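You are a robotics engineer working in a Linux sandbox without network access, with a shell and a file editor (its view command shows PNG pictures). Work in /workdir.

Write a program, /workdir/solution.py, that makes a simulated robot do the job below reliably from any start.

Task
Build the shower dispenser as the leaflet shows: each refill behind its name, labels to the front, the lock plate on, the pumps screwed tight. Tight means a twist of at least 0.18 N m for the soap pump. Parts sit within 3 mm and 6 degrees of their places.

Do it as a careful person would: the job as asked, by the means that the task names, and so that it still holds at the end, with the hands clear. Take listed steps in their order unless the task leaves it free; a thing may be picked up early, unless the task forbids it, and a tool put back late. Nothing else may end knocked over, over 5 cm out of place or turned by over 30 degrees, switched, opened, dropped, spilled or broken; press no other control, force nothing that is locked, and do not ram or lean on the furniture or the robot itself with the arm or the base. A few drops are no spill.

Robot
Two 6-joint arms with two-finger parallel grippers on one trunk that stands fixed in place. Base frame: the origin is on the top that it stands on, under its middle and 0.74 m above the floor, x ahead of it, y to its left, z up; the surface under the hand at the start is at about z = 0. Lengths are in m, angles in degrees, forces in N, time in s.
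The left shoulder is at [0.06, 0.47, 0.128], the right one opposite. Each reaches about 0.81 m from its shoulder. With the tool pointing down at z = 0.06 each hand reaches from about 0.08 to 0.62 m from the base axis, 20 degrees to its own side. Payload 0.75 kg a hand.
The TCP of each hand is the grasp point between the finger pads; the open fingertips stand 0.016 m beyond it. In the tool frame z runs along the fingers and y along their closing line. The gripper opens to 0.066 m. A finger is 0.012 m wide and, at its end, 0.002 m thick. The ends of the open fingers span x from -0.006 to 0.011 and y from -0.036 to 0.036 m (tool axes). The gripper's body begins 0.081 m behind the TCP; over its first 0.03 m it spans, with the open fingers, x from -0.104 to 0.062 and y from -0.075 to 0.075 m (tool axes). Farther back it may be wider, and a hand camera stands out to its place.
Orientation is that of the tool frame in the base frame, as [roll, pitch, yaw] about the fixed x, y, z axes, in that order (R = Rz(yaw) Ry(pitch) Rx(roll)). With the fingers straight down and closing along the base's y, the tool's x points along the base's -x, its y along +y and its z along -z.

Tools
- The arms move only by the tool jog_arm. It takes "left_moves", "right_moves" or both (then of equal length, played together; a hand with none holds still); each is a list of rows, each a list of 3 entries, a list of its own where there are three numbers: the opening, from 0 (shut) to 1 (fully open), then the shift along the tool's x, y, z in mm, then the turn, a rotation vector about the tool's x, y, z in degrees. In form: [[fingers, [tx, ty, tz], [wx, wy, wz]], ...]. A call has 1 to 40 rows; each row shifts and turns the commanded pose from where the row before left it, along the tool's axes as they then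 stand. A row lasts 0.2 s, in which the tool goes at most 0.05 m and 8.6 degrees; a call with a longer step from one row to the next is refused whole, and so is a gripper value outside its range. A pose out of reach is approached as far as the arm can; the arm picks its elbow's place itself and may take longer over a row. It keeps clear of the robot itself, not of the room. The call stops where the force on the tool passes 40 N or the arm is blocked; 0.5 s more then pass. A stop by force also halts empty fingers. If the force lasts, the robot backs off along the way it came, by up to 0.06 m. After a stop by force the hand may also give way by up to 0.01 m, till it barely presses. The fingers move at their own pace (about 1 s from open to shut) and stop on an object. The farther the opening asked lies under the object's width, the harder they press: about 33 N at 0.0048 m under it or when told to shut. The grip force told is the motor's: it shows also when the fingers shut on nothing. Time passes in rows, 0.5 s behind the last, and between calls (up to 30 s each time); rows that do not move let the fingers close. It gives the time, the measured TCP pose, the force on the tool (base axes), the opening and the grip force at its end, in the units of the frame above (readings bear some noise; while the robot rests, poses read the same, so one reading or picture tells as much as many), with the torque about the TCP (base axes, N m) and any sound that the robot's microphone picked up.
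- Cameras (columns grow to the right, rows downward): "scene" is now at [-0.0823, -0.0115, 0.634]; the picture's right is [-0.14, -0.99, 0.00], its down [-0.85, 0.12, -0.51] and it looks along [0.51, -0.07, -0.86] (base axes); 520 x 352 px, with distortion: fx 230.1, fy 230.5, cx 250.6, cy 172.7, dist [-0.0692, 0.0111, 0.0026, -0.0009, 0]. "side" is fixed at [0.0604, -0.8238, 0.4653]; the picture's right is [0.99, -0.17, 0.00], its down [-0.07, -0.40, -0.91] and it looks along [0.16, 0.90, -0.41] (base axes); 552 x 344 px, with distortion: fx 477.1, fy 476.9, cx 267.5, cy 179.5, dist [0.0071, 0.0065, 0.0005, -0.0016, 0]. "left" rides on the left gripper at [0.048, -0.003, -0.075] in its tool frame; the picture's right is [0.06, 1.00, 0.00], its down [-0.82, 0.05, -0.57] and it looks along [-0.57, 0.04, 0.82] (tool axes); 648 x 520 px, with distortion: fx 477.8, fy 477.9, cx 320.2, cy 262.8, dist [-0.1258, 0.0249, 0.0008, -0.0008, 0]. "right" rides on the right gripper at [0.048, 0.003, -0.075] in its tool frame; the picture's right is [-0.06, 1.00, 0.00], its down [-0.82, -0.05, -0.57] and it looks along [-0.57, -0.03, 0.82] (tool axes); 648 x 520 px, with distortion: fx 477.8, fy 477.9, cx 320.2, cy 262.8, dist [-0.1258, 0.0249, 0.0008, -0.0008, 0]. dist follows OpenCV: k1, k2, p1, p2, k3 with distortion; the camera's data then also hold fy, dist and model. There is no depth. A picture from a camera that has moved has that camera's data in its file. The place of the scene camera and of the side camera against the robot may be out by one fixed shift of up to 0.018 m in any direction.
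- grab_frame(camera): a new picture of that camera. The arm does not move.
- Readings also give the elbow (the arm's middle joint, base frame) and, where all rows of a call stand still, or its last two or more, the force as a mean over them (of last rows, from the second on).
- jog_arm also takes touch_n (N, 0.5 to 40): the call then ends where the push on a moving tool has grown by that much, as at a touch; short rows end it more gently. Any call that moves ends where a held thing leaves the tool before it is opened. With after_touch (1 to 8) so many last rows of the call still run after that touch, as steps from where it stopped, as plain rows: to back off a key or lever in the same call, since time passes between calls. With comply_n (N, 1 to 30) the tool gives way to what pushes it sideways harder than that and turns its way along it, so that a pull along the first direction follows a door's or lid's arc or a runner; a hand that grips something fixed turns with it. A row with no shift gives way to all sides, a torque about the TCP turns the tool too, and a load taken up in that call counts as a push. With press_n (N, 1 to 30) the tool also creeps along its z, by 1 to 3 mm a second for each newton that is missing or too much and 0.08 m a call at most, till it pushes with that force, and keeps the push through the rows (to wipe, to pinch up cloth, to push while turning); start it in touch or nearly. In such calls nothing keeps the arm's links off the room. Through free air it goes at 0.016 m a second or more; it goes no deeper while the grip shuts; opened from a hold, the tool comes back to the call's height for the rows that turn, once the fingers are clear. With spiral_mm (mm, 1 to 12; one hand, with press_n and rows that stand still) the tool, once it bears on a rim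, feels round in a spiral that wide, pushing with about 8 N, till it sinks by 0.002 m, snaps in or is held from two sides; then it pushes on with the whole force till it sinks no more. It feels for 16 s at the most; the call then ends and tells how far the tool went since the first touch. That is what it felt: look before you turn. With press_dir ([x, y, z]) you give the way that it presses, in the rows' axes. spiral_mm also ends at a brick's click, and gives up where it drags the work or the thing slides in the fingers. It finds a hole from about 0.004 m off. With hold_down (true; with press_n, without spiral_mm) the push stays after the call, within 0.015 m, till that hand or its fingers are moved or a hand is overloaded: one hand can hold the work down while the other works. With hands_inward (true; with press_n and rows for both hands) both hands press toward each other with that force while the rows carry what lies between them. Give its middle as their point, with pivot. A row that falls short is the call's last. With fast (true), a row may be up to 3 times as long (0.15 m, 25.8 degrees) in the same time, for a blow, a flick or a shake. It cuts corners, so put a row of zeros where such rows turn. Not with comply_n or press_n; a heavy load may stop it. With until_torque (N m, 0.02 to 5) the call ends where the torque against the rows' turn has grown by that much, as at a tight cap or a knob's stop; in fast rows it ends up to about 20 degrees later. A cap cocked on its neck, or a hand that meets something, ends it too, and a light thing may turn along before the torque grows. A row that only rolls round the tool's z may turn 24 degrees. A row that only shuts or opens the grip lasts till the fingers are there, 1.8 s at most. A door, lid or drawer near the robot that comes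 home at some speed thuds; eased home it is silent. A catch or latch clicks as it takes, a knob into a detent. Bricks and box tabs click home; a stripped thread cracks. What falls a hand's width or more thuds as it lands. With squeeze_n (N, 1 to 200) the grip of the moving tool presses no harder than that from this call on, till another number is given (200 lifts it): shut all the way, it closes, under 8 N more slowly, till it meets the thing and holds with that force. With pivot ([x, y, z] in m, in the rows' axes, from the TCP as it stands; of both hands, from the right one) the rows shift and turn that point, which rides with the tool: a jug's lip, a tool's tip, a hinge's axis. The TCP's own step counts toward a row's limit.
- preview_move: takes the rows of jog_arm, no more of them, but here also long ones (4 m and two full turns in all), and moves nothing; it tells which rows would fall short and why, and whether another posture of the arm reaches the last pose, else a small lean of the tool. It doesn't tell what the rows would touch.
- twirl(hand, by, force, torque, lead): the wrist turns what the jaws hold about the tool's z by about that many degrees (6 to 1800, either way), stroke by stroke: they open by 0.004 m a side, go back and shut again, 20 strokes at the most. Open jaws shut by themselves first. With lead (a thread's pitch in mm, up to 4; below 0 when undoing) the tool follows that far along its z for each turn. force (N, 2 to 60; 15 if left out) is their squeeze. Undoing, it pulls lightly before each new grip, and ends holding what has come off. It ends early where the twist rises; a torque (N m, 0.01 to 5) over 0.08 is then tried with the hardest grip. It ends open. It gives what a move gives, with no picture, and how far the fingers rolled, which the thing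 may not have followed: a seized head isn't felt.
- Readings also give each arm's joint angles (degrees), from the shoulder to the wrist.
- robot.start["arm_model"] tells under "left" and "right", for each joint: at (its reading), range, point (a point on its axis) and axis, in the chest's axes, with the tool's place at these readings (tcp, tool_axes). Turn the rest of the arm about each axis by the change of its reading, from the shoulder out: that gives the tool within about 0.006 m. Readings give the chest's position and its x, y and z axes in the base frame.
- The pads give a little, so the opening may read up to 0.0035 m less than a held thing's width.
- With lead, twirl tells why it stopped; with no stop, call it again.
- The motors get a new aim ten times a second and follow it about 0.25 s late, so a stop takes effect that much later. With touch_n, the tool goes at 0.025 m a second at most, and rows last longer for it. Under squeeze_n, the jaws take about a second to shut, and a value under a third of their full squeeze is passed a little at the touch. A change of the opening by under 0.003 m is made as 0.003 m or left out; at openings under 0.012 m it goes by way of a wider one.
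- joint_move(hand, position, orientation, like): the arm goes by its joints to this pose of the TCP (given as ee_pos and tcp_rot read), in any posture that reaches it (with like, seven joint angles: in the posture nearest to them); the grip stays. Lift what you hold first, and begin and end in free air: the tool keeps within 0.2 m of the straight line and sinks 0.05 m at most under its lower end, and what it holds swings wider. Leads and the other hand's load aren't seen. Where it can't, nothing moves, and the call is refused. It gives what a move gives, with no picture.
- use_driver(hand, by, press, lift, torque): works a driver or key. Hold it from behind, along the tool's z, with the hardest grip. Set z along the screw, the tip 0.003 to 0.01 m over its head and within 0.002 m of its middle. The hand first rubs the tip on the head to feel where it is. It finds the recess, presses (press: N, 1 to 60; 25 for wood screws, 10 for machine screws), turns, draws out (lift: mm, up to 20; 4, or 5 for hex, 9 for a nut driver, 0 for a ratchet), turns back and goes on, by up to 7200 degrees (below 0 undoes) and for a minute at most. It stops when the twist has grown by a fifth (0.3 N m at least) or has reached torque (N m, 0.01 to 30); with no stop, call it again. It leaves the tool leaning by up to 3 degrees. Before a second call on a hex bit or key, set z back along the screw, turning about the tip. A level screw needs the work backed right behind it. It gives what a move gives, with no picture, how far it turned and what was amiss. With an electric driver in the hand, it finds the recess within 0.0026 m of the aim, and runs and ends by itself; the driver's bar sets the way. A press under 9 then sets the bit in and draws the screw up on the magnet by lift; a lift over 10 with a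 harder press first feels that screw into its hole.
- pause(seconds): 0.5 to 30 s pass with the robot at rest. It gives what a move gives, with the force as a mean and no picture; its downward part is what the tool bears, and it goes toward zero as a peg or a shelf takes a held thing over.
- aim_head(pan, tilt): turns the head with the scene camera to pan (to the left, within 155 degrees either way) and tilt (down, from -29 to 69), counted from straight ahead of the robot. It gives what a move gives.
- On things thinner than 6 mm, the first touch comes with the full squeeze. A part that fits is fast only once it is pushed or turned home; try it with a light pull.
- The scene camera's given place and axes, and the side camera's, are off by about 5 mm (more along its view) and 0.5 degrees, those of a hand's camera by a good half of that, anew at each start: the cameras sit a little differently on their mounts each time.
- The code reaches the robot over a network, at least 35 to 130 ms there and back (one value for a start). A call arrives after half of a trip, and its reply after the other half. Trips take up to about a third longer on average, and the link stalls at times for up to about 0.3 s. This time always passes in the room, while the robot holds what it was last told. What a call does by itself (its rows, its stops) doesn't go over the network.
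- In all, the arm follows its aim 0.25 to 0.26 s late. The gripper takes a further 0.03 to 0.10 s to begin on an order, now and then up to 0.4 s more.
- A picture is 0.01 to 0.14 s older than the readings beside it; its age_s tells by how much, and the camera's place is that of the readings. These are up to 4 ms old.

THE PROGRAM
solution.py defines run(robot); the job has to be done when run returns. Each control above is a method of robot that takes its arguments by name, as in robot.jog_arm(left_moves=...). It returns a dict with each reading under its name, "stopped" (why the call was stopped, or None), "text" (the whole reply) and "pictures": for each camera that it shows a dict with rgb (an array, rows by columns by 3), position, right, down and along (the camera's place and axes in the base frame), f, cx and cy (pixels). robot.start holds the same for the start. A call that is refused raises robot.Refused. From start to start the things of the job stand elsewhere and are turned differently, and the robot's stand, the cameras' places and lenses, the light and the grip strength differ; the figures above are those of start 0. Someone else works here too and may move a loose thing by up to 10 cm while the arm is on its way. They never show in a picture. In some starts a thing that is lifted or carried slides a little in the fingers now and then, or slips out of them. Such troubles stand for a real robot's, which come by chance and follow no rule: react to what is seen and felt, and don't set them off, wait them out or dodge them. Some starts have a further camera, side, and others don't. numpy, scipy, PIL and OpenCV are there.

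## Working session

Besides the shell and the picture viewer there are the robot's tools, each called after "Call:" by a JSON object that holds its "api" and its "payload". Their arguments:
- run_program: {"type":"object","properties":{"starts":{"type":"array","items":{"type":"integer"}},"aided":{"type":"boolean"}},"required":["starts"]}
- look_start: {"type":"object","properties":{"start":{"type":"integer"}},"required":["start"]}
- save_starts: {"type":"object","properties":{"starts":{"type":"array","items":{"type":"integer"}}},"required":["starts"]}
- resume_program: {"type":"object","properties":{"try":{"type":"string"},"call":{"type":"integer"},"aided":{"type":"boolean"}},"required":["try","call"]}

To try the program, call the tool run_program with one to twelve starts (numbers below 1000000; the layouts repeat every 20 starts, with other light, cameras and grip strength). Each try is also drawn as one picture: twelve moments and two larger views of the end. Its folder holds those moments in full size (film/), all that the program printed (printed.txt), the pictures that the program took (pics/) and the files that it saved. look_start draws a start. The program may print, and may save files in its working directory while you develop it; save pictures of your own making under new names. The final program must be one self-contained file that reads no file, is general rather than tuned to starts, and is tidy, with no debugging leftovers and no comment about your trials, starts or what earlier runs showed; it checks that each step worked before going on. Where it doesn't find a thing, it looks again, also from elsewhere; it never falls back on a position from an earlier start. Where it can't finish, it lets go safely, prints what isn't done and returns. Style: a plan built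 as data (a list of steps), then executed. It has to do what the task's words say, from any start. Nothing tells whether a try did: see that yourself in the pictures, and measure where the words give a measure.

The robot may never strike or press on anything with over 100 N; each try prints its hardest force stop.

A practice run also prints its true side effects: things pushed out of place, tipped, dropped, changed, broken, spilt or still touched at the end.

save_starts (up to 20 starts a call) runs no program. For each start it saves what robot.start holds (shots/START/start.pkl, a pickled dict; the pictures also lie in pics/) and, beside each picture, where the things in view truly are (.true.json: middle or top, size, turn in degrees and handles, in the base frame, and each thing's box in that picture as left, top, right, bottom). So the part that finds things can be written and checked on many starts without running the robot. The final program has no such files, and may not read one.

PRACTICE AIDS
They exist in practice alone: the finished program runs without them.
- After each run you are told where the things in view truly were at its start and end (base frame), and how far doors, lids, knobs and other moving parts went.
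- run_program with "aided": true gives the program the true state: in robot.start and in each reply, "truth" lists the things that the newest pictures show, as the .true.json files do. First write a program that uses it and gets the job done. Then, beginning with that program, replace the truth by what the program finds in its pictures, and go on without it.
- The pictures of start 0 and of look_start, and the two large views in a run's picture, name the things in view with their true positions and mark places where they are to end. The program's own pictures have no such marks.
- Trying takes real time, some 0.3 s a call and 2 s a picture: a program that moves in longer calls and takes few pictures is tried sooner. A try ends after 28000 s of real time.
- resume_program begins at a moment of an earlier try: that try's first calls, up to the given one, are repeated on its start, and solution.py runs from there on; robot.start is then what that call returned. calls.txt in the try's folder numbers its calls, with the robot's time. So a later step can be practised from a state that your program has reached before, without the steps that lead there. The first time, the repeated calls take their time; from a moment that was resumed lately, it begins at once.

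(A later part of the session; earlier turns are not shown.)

View /workdir/tmp/end42b.png

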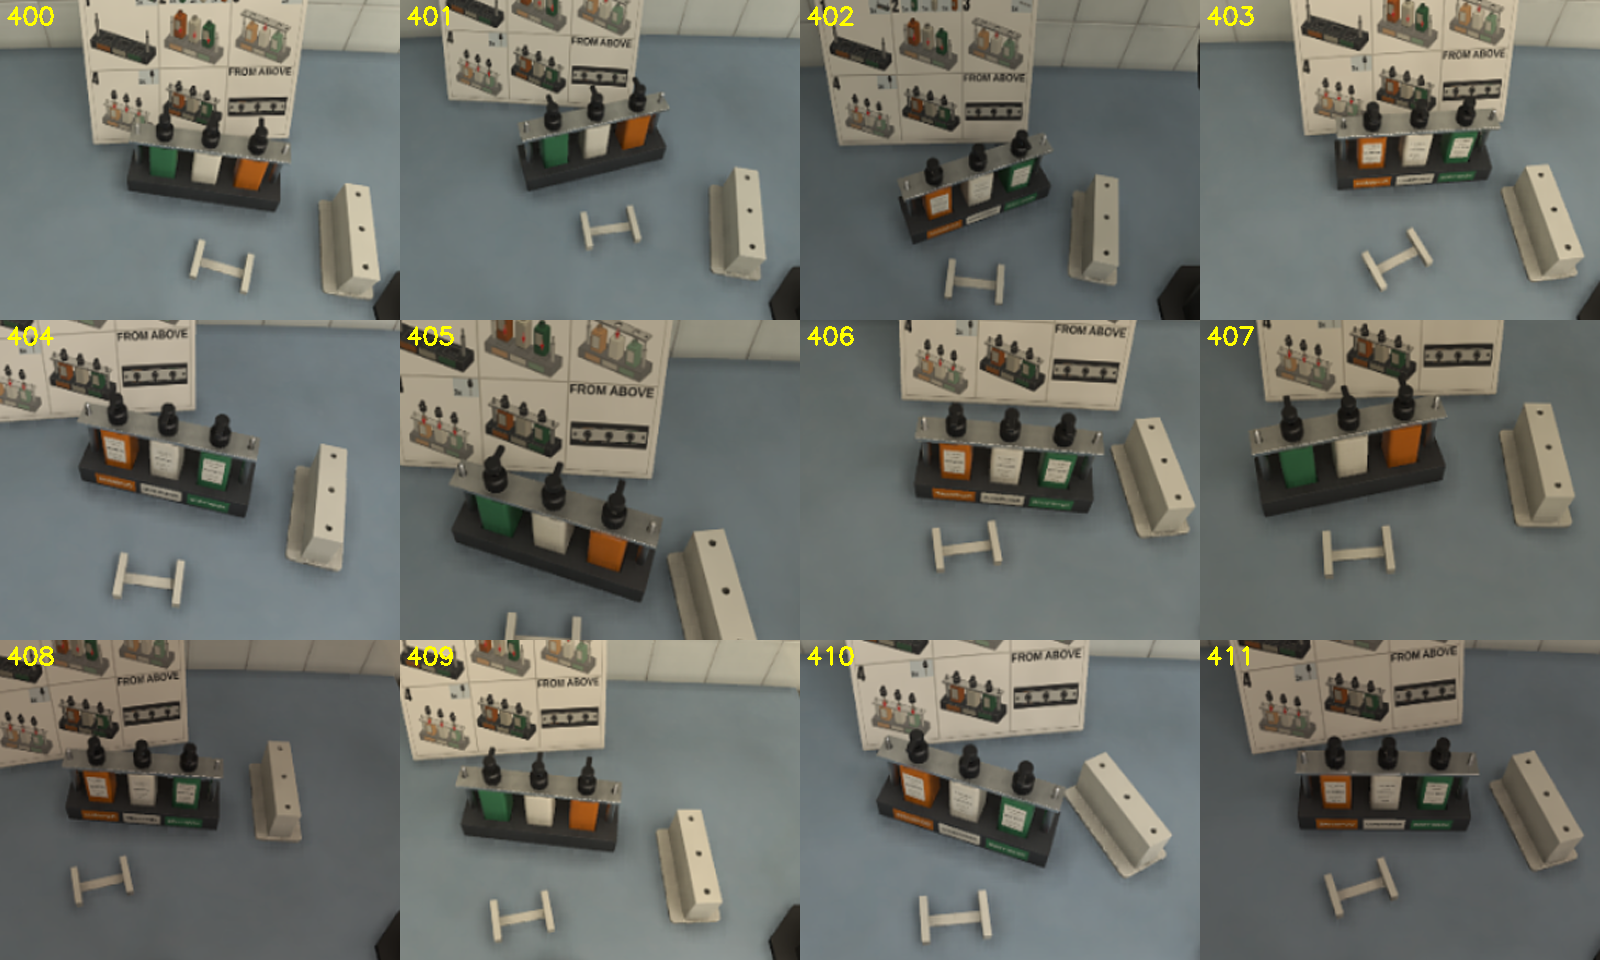

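View /workdir/tmp/end42.png

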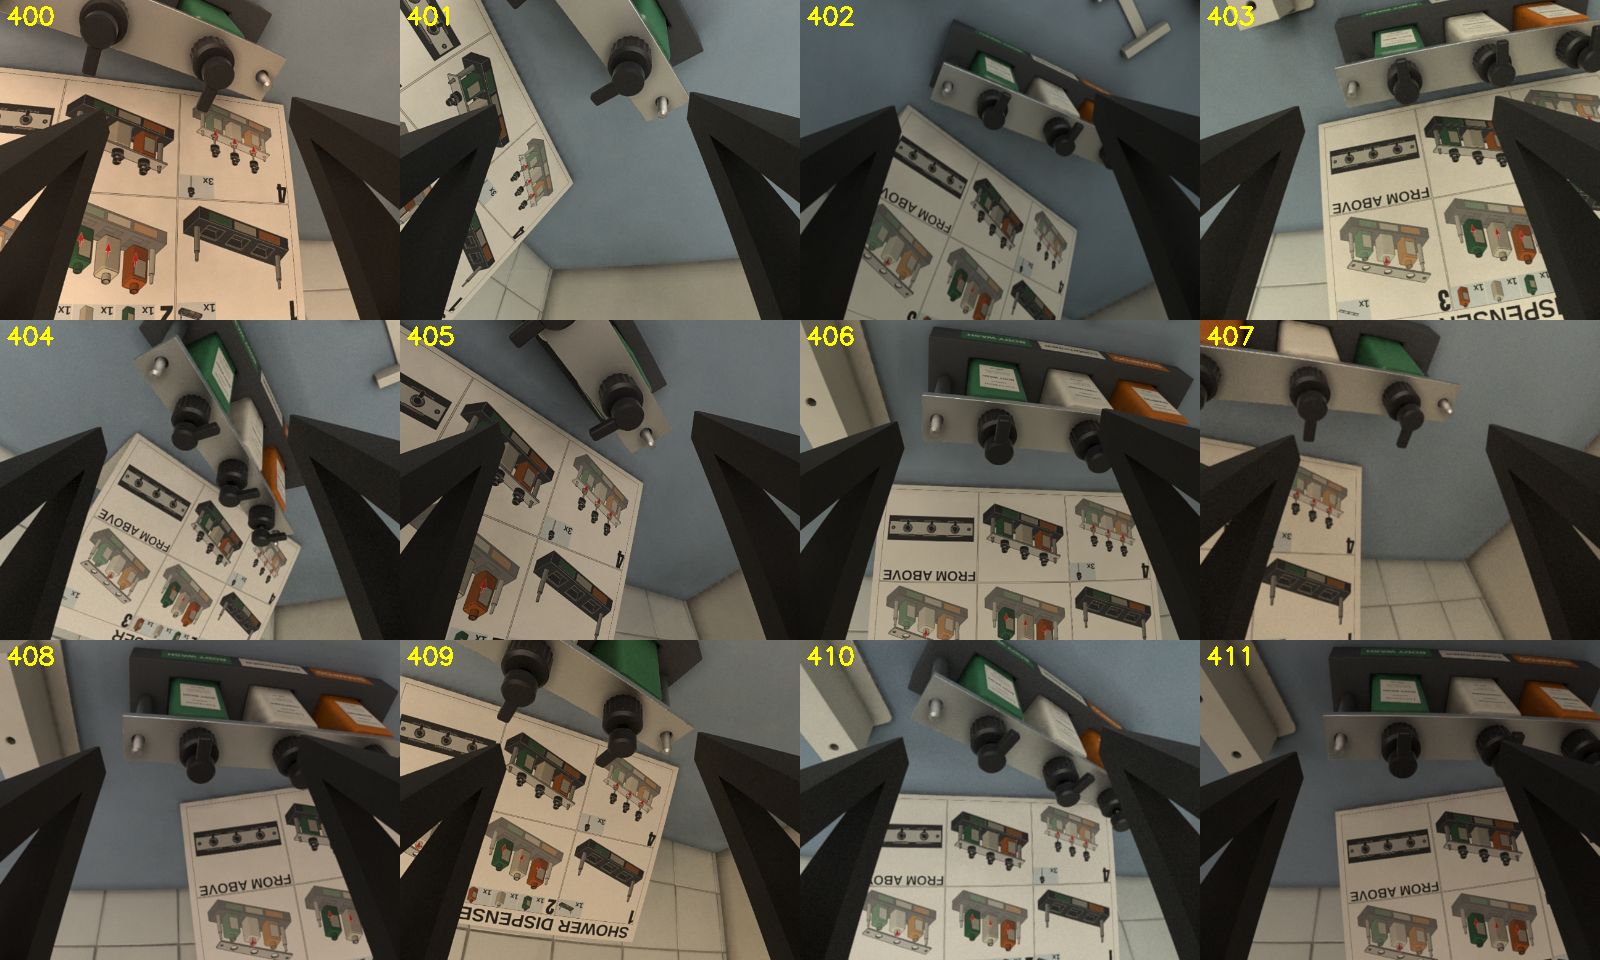

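Call:
{"api": "run_program", "payload": {"starts": [412,413,414,415,416,417,418,419,420,421,422,423]}}

```text
start 412: the program ran to its end; ended at 931 s after 540 calls; force stops 0; side effects: none; picture: runs/043_start412/film.png
truly, at the start (base frame, m): dispenser holder middle [0.365, -0.058, 0.07], turned -94.0 degrees; shampoo refill middle [0.357, 0.206, 0.06], turned 34.0 degrees; conditioner refill middle [0.3, 0.33, 0.06], turned -115.0 degrees; body wash refill middle [0.267, 0.224, 0.06], turned 98.0 degrees; lock plate middle [0.188, -0.039, 0.019], turned -66.0 degrees; soap pump middle [0.273, -0.298, 0.07], turned -8.0 degrees; soap pump middle [0.337, -0.307, 0.07], turned -8.0 degrees; soap pump middle [0.403, -0.317, 0.07], turned -8.0 degrees; pump stand middle [0.339, -0.299, 0.037], turned -98.0 degrees; plate rest middle [0.188, -0.039, 0.008], turned -66.0 degrees; leaflet middle [0.646, -0.023, 0.133], turned -87.0 degrees
truly, at the end (base frame, m): dispenser holder middle [0.365, -0.058, 0.07], turned -94.0 degrees; shampoo refill middle [0.37, 0.021, 0.074], turned -95.0 degrees; conditioner refill middle [0.365, -0.058, 0.074], turned -96.0 degrees; body wash refill middle [0.36, -0.138, 0.074], turned -95.0 degrees; lock plate middle [0.366, -0.059, 0.117], turned -94.0 degrees; soap pump middle [0.354, -0.138, 0.104], turned -94.0 degrees; soap pump middle [0.359, -0.058, 0.104], turned -94.0 degrees; soap pump middle [0.364, 0.022, 0.104], turned -93.0 degrees; pump stand middle [0.337, -0.3, 0.037], turned -98.0 degrees
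The shampoo pump is screwed on by 728 degrees, with 0.39 N m.
The conditioner pump is screwed on by 728 degrees, with 0.34 N m.
The body wash pump is screwed on by 728 degrees, with 0.35 N m.
The dispenser is built.

start 413: the program ran to its end; ended at 1158 s after 735 calls; force stops 0; side effects: none; picture: runs/043_start413/film.png
truly, at the start (base frame, m): dispenser holder middle [0.404, -0.056, 0.07], turned 82.0 degrees; shampoo refill middle [0.462, 0.152, 0.06], turned -147.0 degrees; conditioner refill middle [0.374, 0.221, 0.06], turned -8.0 degrees; body wash refill middle [0.239, 0.174, 0.06], turned -70.0 degrees; lock plate middle [0.221, -0.031, 0.019], turned -90.0 degrees; soap pump middle [0.201, -0.28, 0.07], turned -37.0 degrees; soap pump middle [0.252, -0.319, 0.07], turned -37.0 degrees; soap pump middle [0.305, -0.358, 0.07], turned -37.0 degrees; pump stand middle [0.258, -0.313, 0.037], turned -127.0 degrees; plate rest middle [0.221, -0.031, 0.008], turned -90.0 degrees; leaflet middle [0.612, 0.061, 0.133], turned -89.0 degrees
truly, at the end (base frame, m): dispenser holder middle [0.404, -0.056, 0.07], turned 82.0 degrees; shampoo refill middle [0.393, -0.135, 0.074], turned 81.0 degrees; conditioner refill middle [0.404, -0.056, 0.074], turned 80.0 degrees; body wash refill middle [0.415, 0.023, 0.074], turned 81.0 degrees; lock plate middle [0.404, -0.056, 0.117], turned 82.0 degrees; soap pump middle [0.422, 0.022, 0.104], turned 83.0 degrees; soap pump middle [0.41, -0.057, 0.104], turned 81.0 degrees; soap pump middle [0.399, -0.135, 0.104], turned 83.0 degrees; pump stand middle [0.255, -0.315, 0.037], turned -127.0 degrees
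put the conditioner behind its name: the pump stand has been moved
screw the body wash pump tight: the arm fell short
The body wash pump is screwed on by 728 degrees, with 0.31 N m.
The conditioner pump is screwed on by 726 degrees, with 0.36 N m.
The shampoo pump is screwed on by 727 degrees, with 0.34 N m.
The dispenser is built.

start 414: the program ran to its end; ended at 1051 s after 600 calls; force stops 0; side effects: none; picture: runs/043_start414/film.png
truly, at the start (base frame, m): dispenser holder middle [0.378, -0.083, 0.07], turned -82.0 degrees; shampoo refill middle [0.388, 0.13, 0.06], turned -101.0 degrees; conditioner refill middle [0.256, 0.245, 0.06], turned -98.0 degrees; body wash refill middle [0.297, 0.143, 0.06], turned -67.0 degrees; lock plate middle [0.195, -0.073, 0.019], turned -72.0 degrees; soap pump middle [0.296, -0.356, 0.07], turned 22.0 degrees; soap pump middle [0.355, -0.332, 0.07], turned 22.0 degrees; soap pump middle [0.417, -0.307, 0.07], turned 22.0 degrees; pump stand middle [0.353, -0.324, 0.037], turned -68.0 degrees; plate rest middle [0.195, -0.073, 0.008], turned -72.0 degrees; leaflet middle [0.618, -0.073, 0.133], turned -101.0 degrees
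truly, at the end (base frame, m): dispenser holder middle [0.378, -0.083, 0.07], turned -82.0 degrees; shampoo refill middle [0.367, -0.004, 0.074], turned -84.0 degrees; conditioner refill middle [0.378, -0.084, 0.074], turned -84.0 degrees; body wash refill middle [0.389, -0.163, 0.074], turned -84.0 degrees; lock plate middle [0.378, -0.083, 0.117], turned -82.0 degrees; soap pump middle [0.382, -0.164, 0.104], turned -82.0 degrees; soap pump middle [0.372, -0.084, 0.104], turned -83.0 degrees; soap pump middle [0.361, -0.005, 0.104], turned -84.0 degrees; pump stand middle [0.352, -0.324, 0.037], turned -68.0 degrees; plate rest middle [0.196, -0.072, 0.008], turned -72.0 degrees
The shampoo pump is screwed on by 729 degrees, with 0.49 N m.
The conditioner pump is screwed on by 728 degrees, with 0.40 N m.
The body wash pump is screwed on by 728 degrees, with 0.39 N m.
The dispenser is built.

start 415: the program ran to its end; ended at 928 s after 520 calls; force stops 0; side effects: none; picture: runs/043_start415/film.png
truly, at the start (base frame, m): dispenser holder middle [0.289, 0.044, 0.07], turned 87.0 degrees; shampoo refill middle [0.333, 0.27, 0.06], turned -84.0 degrees; conditioner refill middle [0.325, 0.349, 0.06], turned -22.0 degrees; body wash refill middle [0.134, 0.232, 0.06], turned -66.0 degrees; lock plate middle [0.159, -0.037, 0.019], turned -105.0 degrees; soap pump middle [0.165, -0.291, 0.07], turned 17.0 degrees; soap pump middle [0.227, -0.272, 0.07], turned 17.0 degrees; soap pump middle [0.354, -0.354, 0.013], turned 144.0 degrees; pump stand middle [0.225, -0.264, 0.037], turned -73.0 degrees; leaflet middle [0.551, 0.099, 0.133], turned -96.0 degrees; plate rest middle [0.159, -0.037, 0.008], turned -105.0 degrees
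truly, at the end (base frame, m): dispenser holder middle [0.289, 0.044, 0.07], turned 87.0 degrees; shampoo refill middle [0.285, -0.036, 0.074], turned 86.0 degrees; conditioner refill middle [0.289, 0.044, 0.074], turned 85.0 degrees; body wash refill middle [0.293, 0.124, 0.074], turned 86.0 degrees; lock plate middle [0.289, 0.043, 0.117], turned -93.0 degrees; soap pump middle [0.3, 0.123, 0.104], turned 87.0 degrees; soap pump middle [0.296, 0.043, 0.104], turned 87.0 degrees; soap pump middle [0.292, -0.037, 0.104], turned 87.0 degrees; pump stand middle [0.225, -0.265, 0.037], turned -73.0 degrees; leaflet middle [0.551, 0.099, 0.133], turned -96.0 degrees
The body wash pump is screwed on by 727 degrees, with 0.34 N m.
The conditioner pump is screwed on by 728 degrees, with 0.41 N m.
The shampoo pump is screwed on by 728 degrees, with 0.32 N m.
The dispenser is built.

start 416: the program ran to its end; ended at 892 s after 539 calls; force stops 0; side effects: none; picture: runs/043_start416/film.png
truly, at the start (base frame, m): dispenser holder middle [0.308, -0.041, 0.07], turned 94.0 degrees; shampoo refill middle [0.354, 0.152, 0.06], turned 0.0 degrees; conditioner refill middle [0.243, 0.344, 0.06], turned 26.0 degrees; body wash refill middle [0.266, 0.195, 0.06], turned -72.0 degrees; lock plate middle [0.17, -0.054, 0.019], turned -103.0 degrees; soap pump middle [0.135, -0.32, 0.07], turned 15.0 degrees; soap pump middle [0.197, -0.304, 0.07], turned 15.0 degrees; soap pump middle [0.261, -0.287, 0.07], turned 15.0 degrees; pump stand middle [0.196, -0.296, 0.037], turned -75.0 degrees; plate rest middle [0.17, -0.054, 0.008], turned -103.0 degrees; leaflet middle [0.578, -0.009, 0.133], turned -87.0 degrees
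truly, at the end (base frame, m): dispenser holder middle [0.308, -0.041, 0.07], turned 94.0 degrees; shampoo refill middle [0.313, -0.121, 0.074], turned 92.0 degrees; conditioner refill middle [0.307, -0.041, 0.074], turned 93.0 degrees; body wash refill middle [0.303, 0.039, 0.074], turned 93.0 degrees; lock plate middle [0.307, -0.041, 0.117], turned -86.0 degrees; soap pump middle [0.319, -0.12, 0.104], turned 95.0 degrees; soap pump middle [0.314, -0.041, 0.104], turned 94.0 degrees; soap pump middle [0.31, 0.039, 0.104], turned 94.0 degrees; pump stand middle [0.195, -0.298, 0.037], turned -76.0 degrees
put the shampoo behind its name: the pump stand has been moved
The body wash pump is screwed on by 727 degrees, with 0.34 N m.
The conditioner pump is screwed on by 727 degrees, with 0.33 N m.
The shampoo pump is screwed on by 726 degrees, with 0.31 N m.
The dispenser is built.

start 417: the program ran to its end; ended at 1080 s after 603 calls; force stops 0; side effects: none; picture: runs/043_start417/film.png
truly, at the start (base frame, m): dispenser holder middle [0.299, -0.07, 0.07], turned 92.0 degrees; shampoo refill middle [0.412, 0.08, 0.06], turned -82.0 degrees; conditioner refill middle [0.438, 0.279, 0.06], turned 4.0 degrees; body wash refill middle [0.227, 0.145, 0.06], turned 127.0 degrees; lock plate middle [0.168, -0.086, 0.019], turned -100.0 degrees; soap pump middle [0.187, -0.344, 0.07], turned -18.0 degrees; soap pump middle [0.248, -0.364, 0.07], turned -18.0 degrees; soap pump middle [0.311, -0.384, 0.07], turned -18.0 degrees; pump stand middle [0.251, -0.356, 0.037], turned -108.0 degrees; plate rest middle [0.168, -0.086, 0.008], turned -100.0 degrees; leaflet middle [0.544, -0.192, 0.133], turned -82.0 degrees
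truly, at the end (base frame, m): dispenser holder middle [0.299, -0.07, 0.07], turned 92.0 degrees; shampoo refill middle [0.302, -0.15, 0.074], turned 90.0 degrees; conditioner refill middle [0.299, -0.07, 0.074], turned 90.0 degrees; body wash refill middle [0.297, 0.01, 0.074], turned 91.0 degrees; lock plate middle [0.299, -0.07, 0.117], turned -88.0 degrees; soap pump middle [0.303, 0.009, 0.104], turned 81.0 degrees; soap pump middle [0.309, -0.149, 0.104], turned 92.0 degrees; soap pump middle [0.306, -0.069, 0.104], turned 92.0 degrees; pump stand middle [0.25, -0.358, 0.037], turned -108.0 degrees; leaflet middle [0.544, -0.192, 0.133], turned -82.0 degrees; plate rest middle [0.168, -0.086, 0.008], turned -100.0 degrees
put the body wash behind its name: the body wash slipped out of the fingers
see that the pumps have stayed tight: the pump can't be undone
see that the pumps have stayed tight: the pump can't be undone
The body wash pump is screwed on by 738 degrees, with 0.58 N m.
The conditioner pump is screwed on by 728 degrees, with 0.43 N m.
The shampoo pump is screwed on by 728 degrees, with 0.34 N m.
The dispenser is built.

start 418: the program ran to its end; ended at 893 s after 522 calls; force stops 0; side effects: none; picture: runs/043_start418/film.png
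truly, at the start (base frame, m): dispenser holder middle [0.328, -0.028, 0.07], turned -68.0 degrees; shampoo refill middle [0.387, 0.24, 0.06], turned 124.0 degrees; conditioner refill middle [0.213, 0.327, 0.06], turned -110.0 degrees; body wash refill middle [0.185, 0.188, 0.06], turned -15.0 degrees; lock plate middle [0.156, -0.048, 0.019], turned -73.0 degrees; soap pump middle [0.23, -0.312, 0.07], turned 18.0 degrees; soap pump middle [0.291, -0.293, 0.07], turned 18.0 degrees; soap pump middle [0.354, -0.273, 0.07], turned 18.0 degrees; pump stand middle [0.29, -0.285, 0.037], turned -72.0 degrees; leaflet middle [0.569, 0.042, 0.133], turned -93.0 degrees; plate rest middle [0.156, -0.048, 0.008], turned -73.0 degrees
truly, at the end (base frame, m): dispenser holder middle [0.327, -0.027, 0.07], turned -68.0 degrees; shampoo refill middle [0.297, 0.048, 0.074], turned -70.0 degrees; conditioner refill middle [0.327, -0.027, 0.074], turned -69.0 degrees; body wash refill middle [0.358, -0.101, 0.074], turned -70.0 degrees; lock plate middle [0.327, -0.026, 0.117], turned -68.0 degrees; soap pump middle [0.351, -0.103, 0.104], turned -69.0 degrees; soap pump middle [0.321, -0.029, 0.104], turned -67.0 degrees; soap pump middle [0.291, 0.045, 0.104], turned -67.0 degrees; pump stand middle [0.288, -0.286, 0.037], turned -72.0 degrees
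put the body wash behind its name: no clear way was found
The shampoo pump is screwed on by 728 degrees, with 0.30 N m.
The conditioner pump is screwed on by 728 degrees, with 0.37 N m.
The body wash pump is screwed on by 729 degrees, with 0.34 N m.
The dispenser is built.

start 419: the program ran to its end; ended at 1014 s after 566 calls; force stops 0; side effects: none; picture: runs/043_start419/film.png
truly, at the start (base frame, m): dispenser holder middle [0.376, -0.005, 0.07], turned 89.0 degrees; shampoo refill middle [0.368, 0.204, 0.06], turned 169.0 degrees; conditioner refill middle [0.32, 0.368, 0.06], turned -126.0 degrees; body wash refill middle [0.187, 0.263, 0.06], turned -72.0 degrees; lock plate middle [0.264, 0.005, 0.019], turned -83.0 degrees; soap pump middle [0.269, -0.262, 0.07], turned 10.0 degrees; soap pump middle [0.333, -0.25, 0.07], turned 10.0 degrees; soap pump middle [0.398, -0.239, 0.07], turned 10.0 degrees; pump stand middle [0.332, -0.242, 0.037], turned -80.0 degrees; plate rest middle [0.264, 0.005, 0.008], turned -83.0 degrees; leaflet middle [0.608, 0.002, 0.133], turned -91.0 degrees
truly, at the end (base frame, m): dispenser holder middle [0.376, -0.005, 0.07], turned 89.0 degrees; shampoo refill middle [0.375, -0.085, 0.074], turned 88.0 degrees; conditioner refill middle [0.376, -0.005, 0.074], turned 88.0 degrees; body wash refill middle [0.377, 0.075, 0.074], turned 88.0 degrees; lock plate middle [0.376, -0.005, 0.117], turned 89.0 degrees; soap pump middle [0.384, 0.075, 0.104], turned 90.0 degrees; soap pump middle [0.383, -0.005, 0.104], turned 90.0 degrees; soap pump middle [0.382, -0.085, 0.104], turned 90.0 degrees; pump stand middle [0.331, -0.244, 0.037], turned -80.0 degrees
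The body wash pump is screwed on by 728 degrees, with 0.35 N m.
The conditioner pump is screwed on by 727 degrees, with 0.33 N m.
The shampoo pump is screwed on by 727 degrees, with 0.34 N m.
The dispenser is built.

start 420: the program ran to its end; ended at 895 s after 517 calls; force stops 0; side effects: none; picture: runs/043_start420/film.png
truly, at the start (base frame, m): dispenser holder middle [0.342, -0.083, 0.07], turned 81.0 degrees; shampoo refill middle [0.343, 0.152, 0.06], turned 67.0 degrees; conditioner refill middle [0.23, 0.263, 0.06], turned 62.0 degrees; body wash refill middle [0.16, 0.169, 0.06], turned -78.0 degrees; lock plate middle [0.171, -0.106, 0.019], turned -107.0 degrees; soap pump middle [0.144, -0.335, 0.07], turned -9.0 degrees; soap pump middle [0.207, -0.346, 0.07], turned -9.0 degrees; soap pump middle [0.273, -0.356, 0.07], turned -9.0 degrees; leaflet middle [0.539, -0.061, 0.133], turned -87.0 degrees; pump stand middle [0.21, -0.338, 0.037], turned -99.0 degrees; plate rest middle [0.171, -0.106, 0.008], turned -107.0 degrees
truly, at the end (base frame, m): dispenser holder middle [0.342, -0.082, 0.07], turned 81.0 degrees; shampoo refill middle [0.33, -0.161, 0.074], turned 79.0 degrees; conditioner refill middle [0.342, -0.083, 0.074], turned 79.0 degrees; body wash refill middle [0.355, -0.004, 0.074], turned 79.0 degrees; lock plate middle [0.342, -0.083, 0.117], turned -99.0 degrees; soap pump middle [0.336, -0.162, 0.104], turned 82.0 degrees; soap pump middle [0.349, -0.084, 0.104], turned 82.0 degrees; soap pump middle [0.361, -0.005, 0.104], turned 82.0 degrees; pump stand middle [0.209, -0.339, 0.037], turned -99.0 degrees; plate rest middle [0.171, -0.106, 0.008], turned -107.0 degrees; leaflet middle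 [0.539, -0.061, 0.133], turned -87.0 degrees
The body wash pump is screwed on by 728 degrees, with 0.34 N m.
The conditioner pump is screwed on by 728 degrees, with 0.33 N m.
The shampoo pump is screwed on by 727 degrees, with 0.38 N m.
The dispenser is built.

start 421: the program ran to its end; ended at 1090 s after 677 calls; force stops 0; side effects: none; picture: runs/043_start421/film.png
truly, at the start (base frame, m): dispenser holder middle [0.397, -0.069, 0.07], turned 105.0 degrees; shampoo refill middle [0.389, 0.162, 0.06], turned -103.0 degrees; conditioner refill middle [0.324, 0.255, 0.06], turned -127.0 degrees; body wash refill middle [0.208, 0.122, 0.06], turned -76.0 degrees; lock plate middle [0.24, -0.097, 0.019], turned -82.0 degrees; soap pump middle [0.172, -0.327, 0.07], turned -11.0 degrees; soap pump middle [0.235, -0.339, 0.07], turned -11.0 degrees; soap pump middle [0.3, -0.351, 0.07], turned -11.0 degrees; pump stand middle [0.238, -0.331, 0.037], turned -101.0 degrees; plate rest middle [0.24, -0.097, 0.008], turned -82.0 degrees; leaflet middle [0.638, 0.036, 0.133], turned -95.0 degrees
truly, at the end (base frame, m): dispenser holder middle [0.397, -0.069, 0.07], turned 105.0 degrees; shampoo refill middle [0.418, -0.146, 0.074], turned 103.0 degrees; conditioner refill middle [0.397, -0.068, 0.074], turned 104.0 degrees; body wash refill middle [0.376, 0.008, 0.074], turned 103.0 degrees; lock plate middle [0.397, -0.069, 0.117], turned 105.0 degrees; soap pump middle [0.424, -0.145, 0.104], turned 102.0 degrees; soap pump middle [0.404, -0.067, 0.104], turned 107.0 degrees; soap pump middle [0.383, 0.01, 0.104], turned 105.0 degrees; pump stand middle [0.236, -0.334, 0.037], turned -101.0 degrees; plate rest middle [0.24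, -0.097, 0.008], turned -82.0 degrees
The body wash pump is screwed on by 727 degrees, with 0.35 N m.
The conditioner pump is screwed on by 726 degrees, with 0.32 N m.
The shampoo pump is screwed on by 730 degrees, with 0.60 N m.
The dispenser is built.

start 422: the program ran to its end; ended at 902 s after 543 calls; force stops 0; side effects: none; picture: runs/043_start422/film.png
truly, at the start (base frame, m): dispenser holder middle [0.294, -0.037, 0.07], turned -69.0 degrees; shampoo refill middle [0.354, 0.219, 0.06], turned -98.0 degrees; conditioner refill middle [0.246, 0.323, 0.06], turned 10.0 degrees; body wash refill middle [0.218, 0.175, 0.06], turned 180.0 degrees; lock plate middle [0.132, -0.034, 0.019], turned -96.0 degrees; soap pump middle [0.16, -0.262, 0.07], turned -11.0 degrees; soap pump middle [0.223, -0.274, 0.07], turned -11.0 degrees; soap pump middle [0.288, -0.288, 0.07], turned -11.0 degrees; leaflet middle [0.532, 0.057, 0.133], turned -89.0 degrees; pump stand middle [0.226, -0.267, 0.037], turned -101.0 degrees; plate rest middle [0.132, -0.034, 0.008], turned -96.0 degrees
truly, at the end (base frame, m): dispenser holder middle [0.294, -0.037, 0.07], turned -69.0 degrees; shampoo refill middle [0.265, 0.037, 0.074], turned -70.0 degrees; conditioner refill middle [0.294, -0.037, 0.074], turned -71.0 degrees; body wash refill middle [0.323, -0.112, 0.074], turned -71.0 degrees; lock plate middle [0.294, -0.037, 0.117], turned -69.0 degrees; soap pump middle [0.317, -0.114, 0.104], turned -69.0 degrees; soap pump middle [0.259, 0.035, 0.104], turned -69.0 degrees; soap pump middle [0.288, -0.04, 0.104], turned -69.0 degrees; pump stand middle [0.224, -0.269, 0.037], turned -102.0 degrees; leaflet middle [0.532, 0.057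, 0.133], turned -89.0 degrees
The shampoo pump is screwed on by 728 degrees, with 0.35 N m.
The conditioner pump is screwed on by 728 degrees, with 0.30 N m.
The body wash pump is screwed on by 729 degrees, with 0.34 N m.
The dispenser is built.

start 423: the program ran to its end; ended at 1002 s after 575 calls; force stops 0; side effects: none; picture: runs/043_start423/film.png
truly, at the start (base frame, m): dispenser holder middle [0.385, -0.108, 0.07], turned -85.0 degrees; shampoo refill middle [0.338, 0.151, 0.06], turned 82.0 degrees; conditioner refill middle [0.24, 0.338, 0.06], turned 25.0 degrees; body wash refill middle [0.249, 0.128, 0.06], turned -58.0 degrees; lock plate middle [0.198, -0.072, 0.019], turned -62.0 degrees; soap pump middle [0.191, -0.347, 0.07], turned 7.0 degrees; soap pump middle [0.255, -0.34, 0.07], turned 7.0 degrees; soap pump middle [0.32, -0.332, 0.07], turned 7.0 degrees; pump stand middle [0.255, -0.331, 0.037], turned -83.0 degrees; plate rest middle [0.198, -0.072, 0.008], turned -62.0 degrees; leaflet middle [0.573, -0.097, 0.133], turned -84.0 degrees
truly, at the end (base frame, m): dispenser holder middle [0.385, -0.105, 0.07], turned -85.0 degrees; shampoo refill middle [0.378, -0.026, 0.074], turned -86.0 degrees; conditioner refill middle [0.385, -0.105, 0.074], turned -86.0 degrees; body wash refill middle [0.392, -0.185, 0.074], turned -86.0 degrees; lock plate middle [0.385, -0.106, 0.117], turned 95.0 degrees; soap pump middle [0.385, -0.186, 0.104], turned -85.0 degrees; soap pump middle [0.378, -0.106, 0.104], turned -85.0 degrees; soap pump middle [0.371, -0.026, 0.104], turned -85.0 degrees; pump stand middle [0.252, -0.333, 0.037], turned -84.0 degrees; leaflet middle [0.573, -0.097, 0.133], turned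 -84.0 degrees; plate rest middle [0.198, -0.072, 0.008], turned -62.0 degrees
The shampoo pump is screwed on by 732 degrees, with 0.42 N m.
The conditioner pump is screwed on by 729 degrees, with 0.35 N m.
The body wash pump is screwed on by 729 degrees, with 0.36 N m.
The dispenser is built.
```

```bash
cd /workdir; cmp solution.py runs/043_start423/solution.py && echo same; python -c "
import cv2,glob,os,numpy as np
tiles=[]
for d in sorted(glob.glob('runs/043_*')):
    im=cv2.imread(sorted(glob.glob(d+'/film/11_*'))[0]); h,w=im.shape[:2]
    im=cv2.resize(im[int(.1*h):int(.65*h),int(.3*w):int(.76*w)],(400,320),interpolation=cv2.INTER_CUBIC); cv2.putText(im,d[-3:],(6,24),0,.8,(0,255,255),2); tiles.append(im)
cv2.imwrite('tmp/end43.png',np.vstack([np.hstack(tiles[i:i+4]) for i in (0,4,8)]))"; cat runs/04[23]_*/printed.txt | grep -o "with [0-9.]* N m" | awk '{print $2}' | sort -n | sed -n '1p;$p'; cat runs/04[23]_*/printed.txt | grep -c "N m"
```

```text
same
0.30
0.60
72
```

View /workdir/tmp/end43.png

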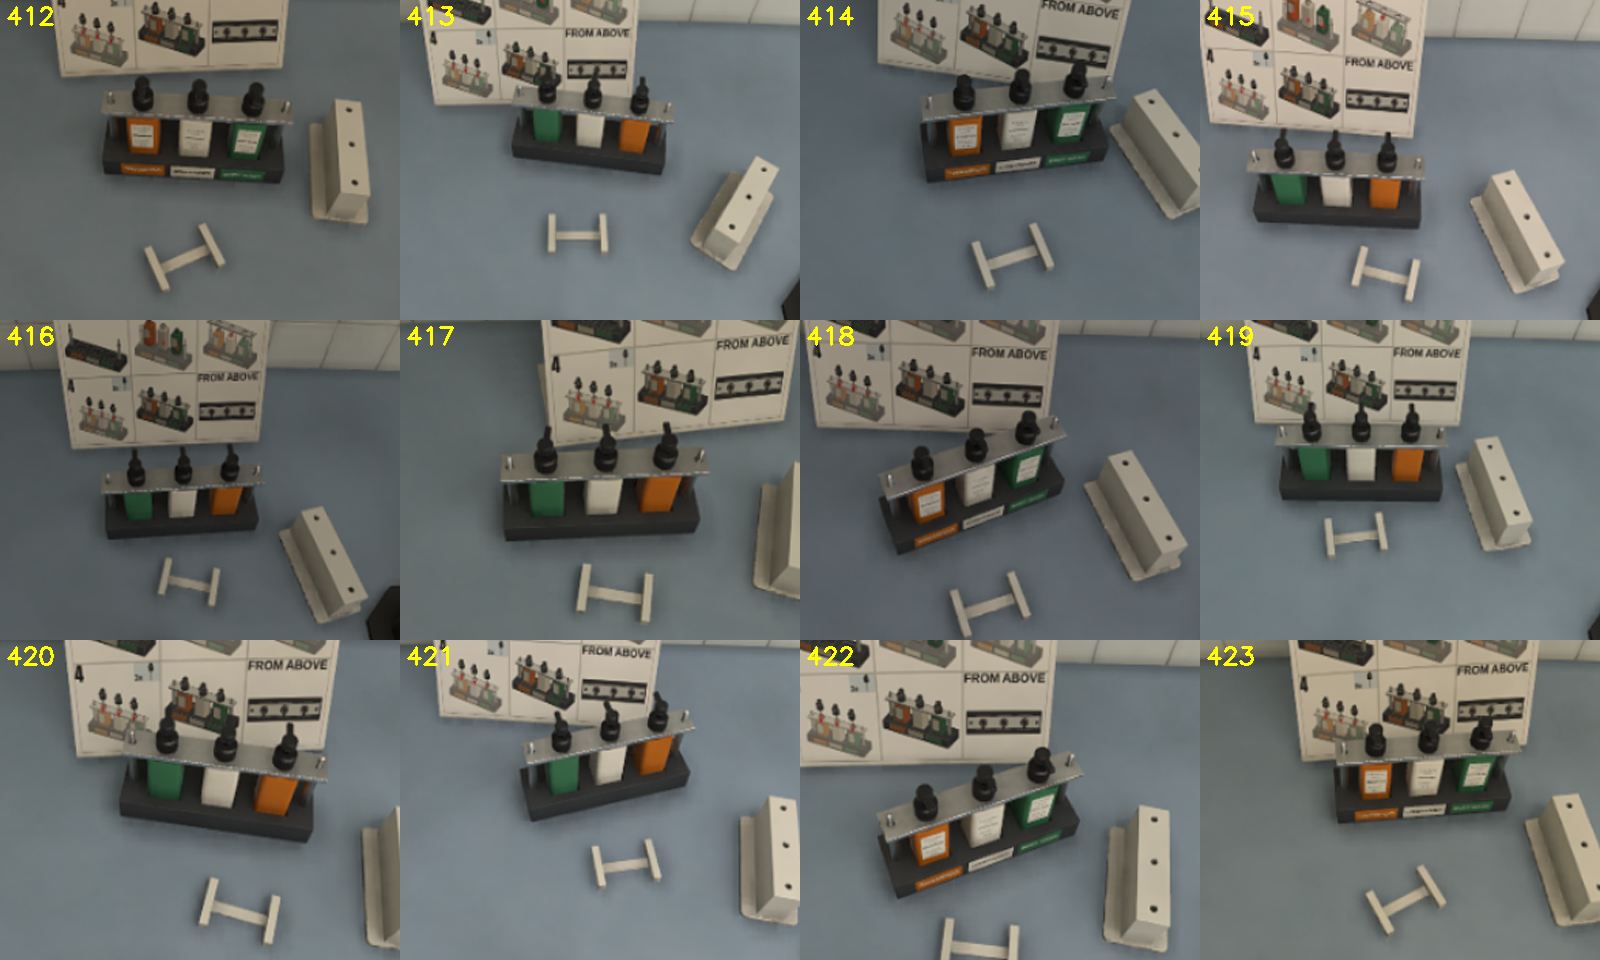

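View /workdir/runs/043_start417/film.png

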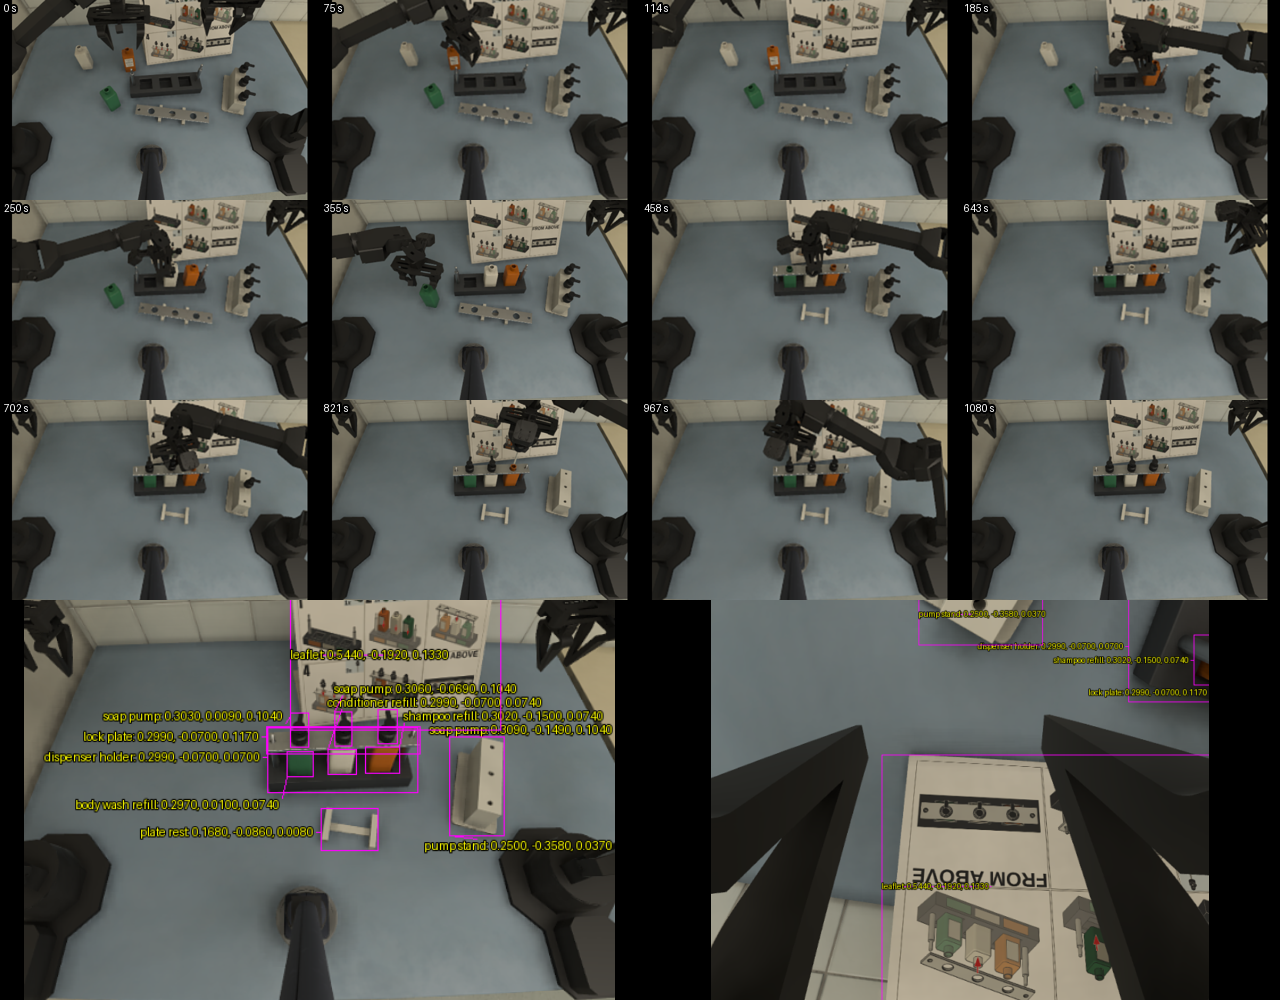

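```bash
cd /workdir && python -m py_compile solution.py && echo compiled && md5sum solution.py dev/old/042.py runs/043_start417/solution.py runs/042_start400/solution.py 2>&1; grep -nE "open\(|truth|pickle|imread|imwrite|np\.load" solution.py | head; wc -l solution.py; echo ---; tail -n 25 runs/043_start417/printed.txt
```

```text
compiled
28df14363ba20bdbd66a84822f8af74f  solution.py
28df14363ba20bdbd66a84822f8af74f  dev/old/042.py
28df14363ba20bdbd66a84822f8af74f  runs/043_start417/solution.py
28df14363ba20bdbd66a84822f8af74f  runs/042_start400/solution.py
2440 solution.py
---
put the body wash behind its name: the body wash slipped out of the fingers
see that the pumps have stayed tight: the pump can't be undone
see that the pumps have stayed tight: the pump can't be undone
The body wash pump is screwed on by 738 degrees, with 0.58 N m.
The conditioner pump is screwed on by 728 degrees, with 0.43 N m.
The shampoo pump is screwed on by 728 degrees, with 0.34 N m.
The dispenser is built.
```

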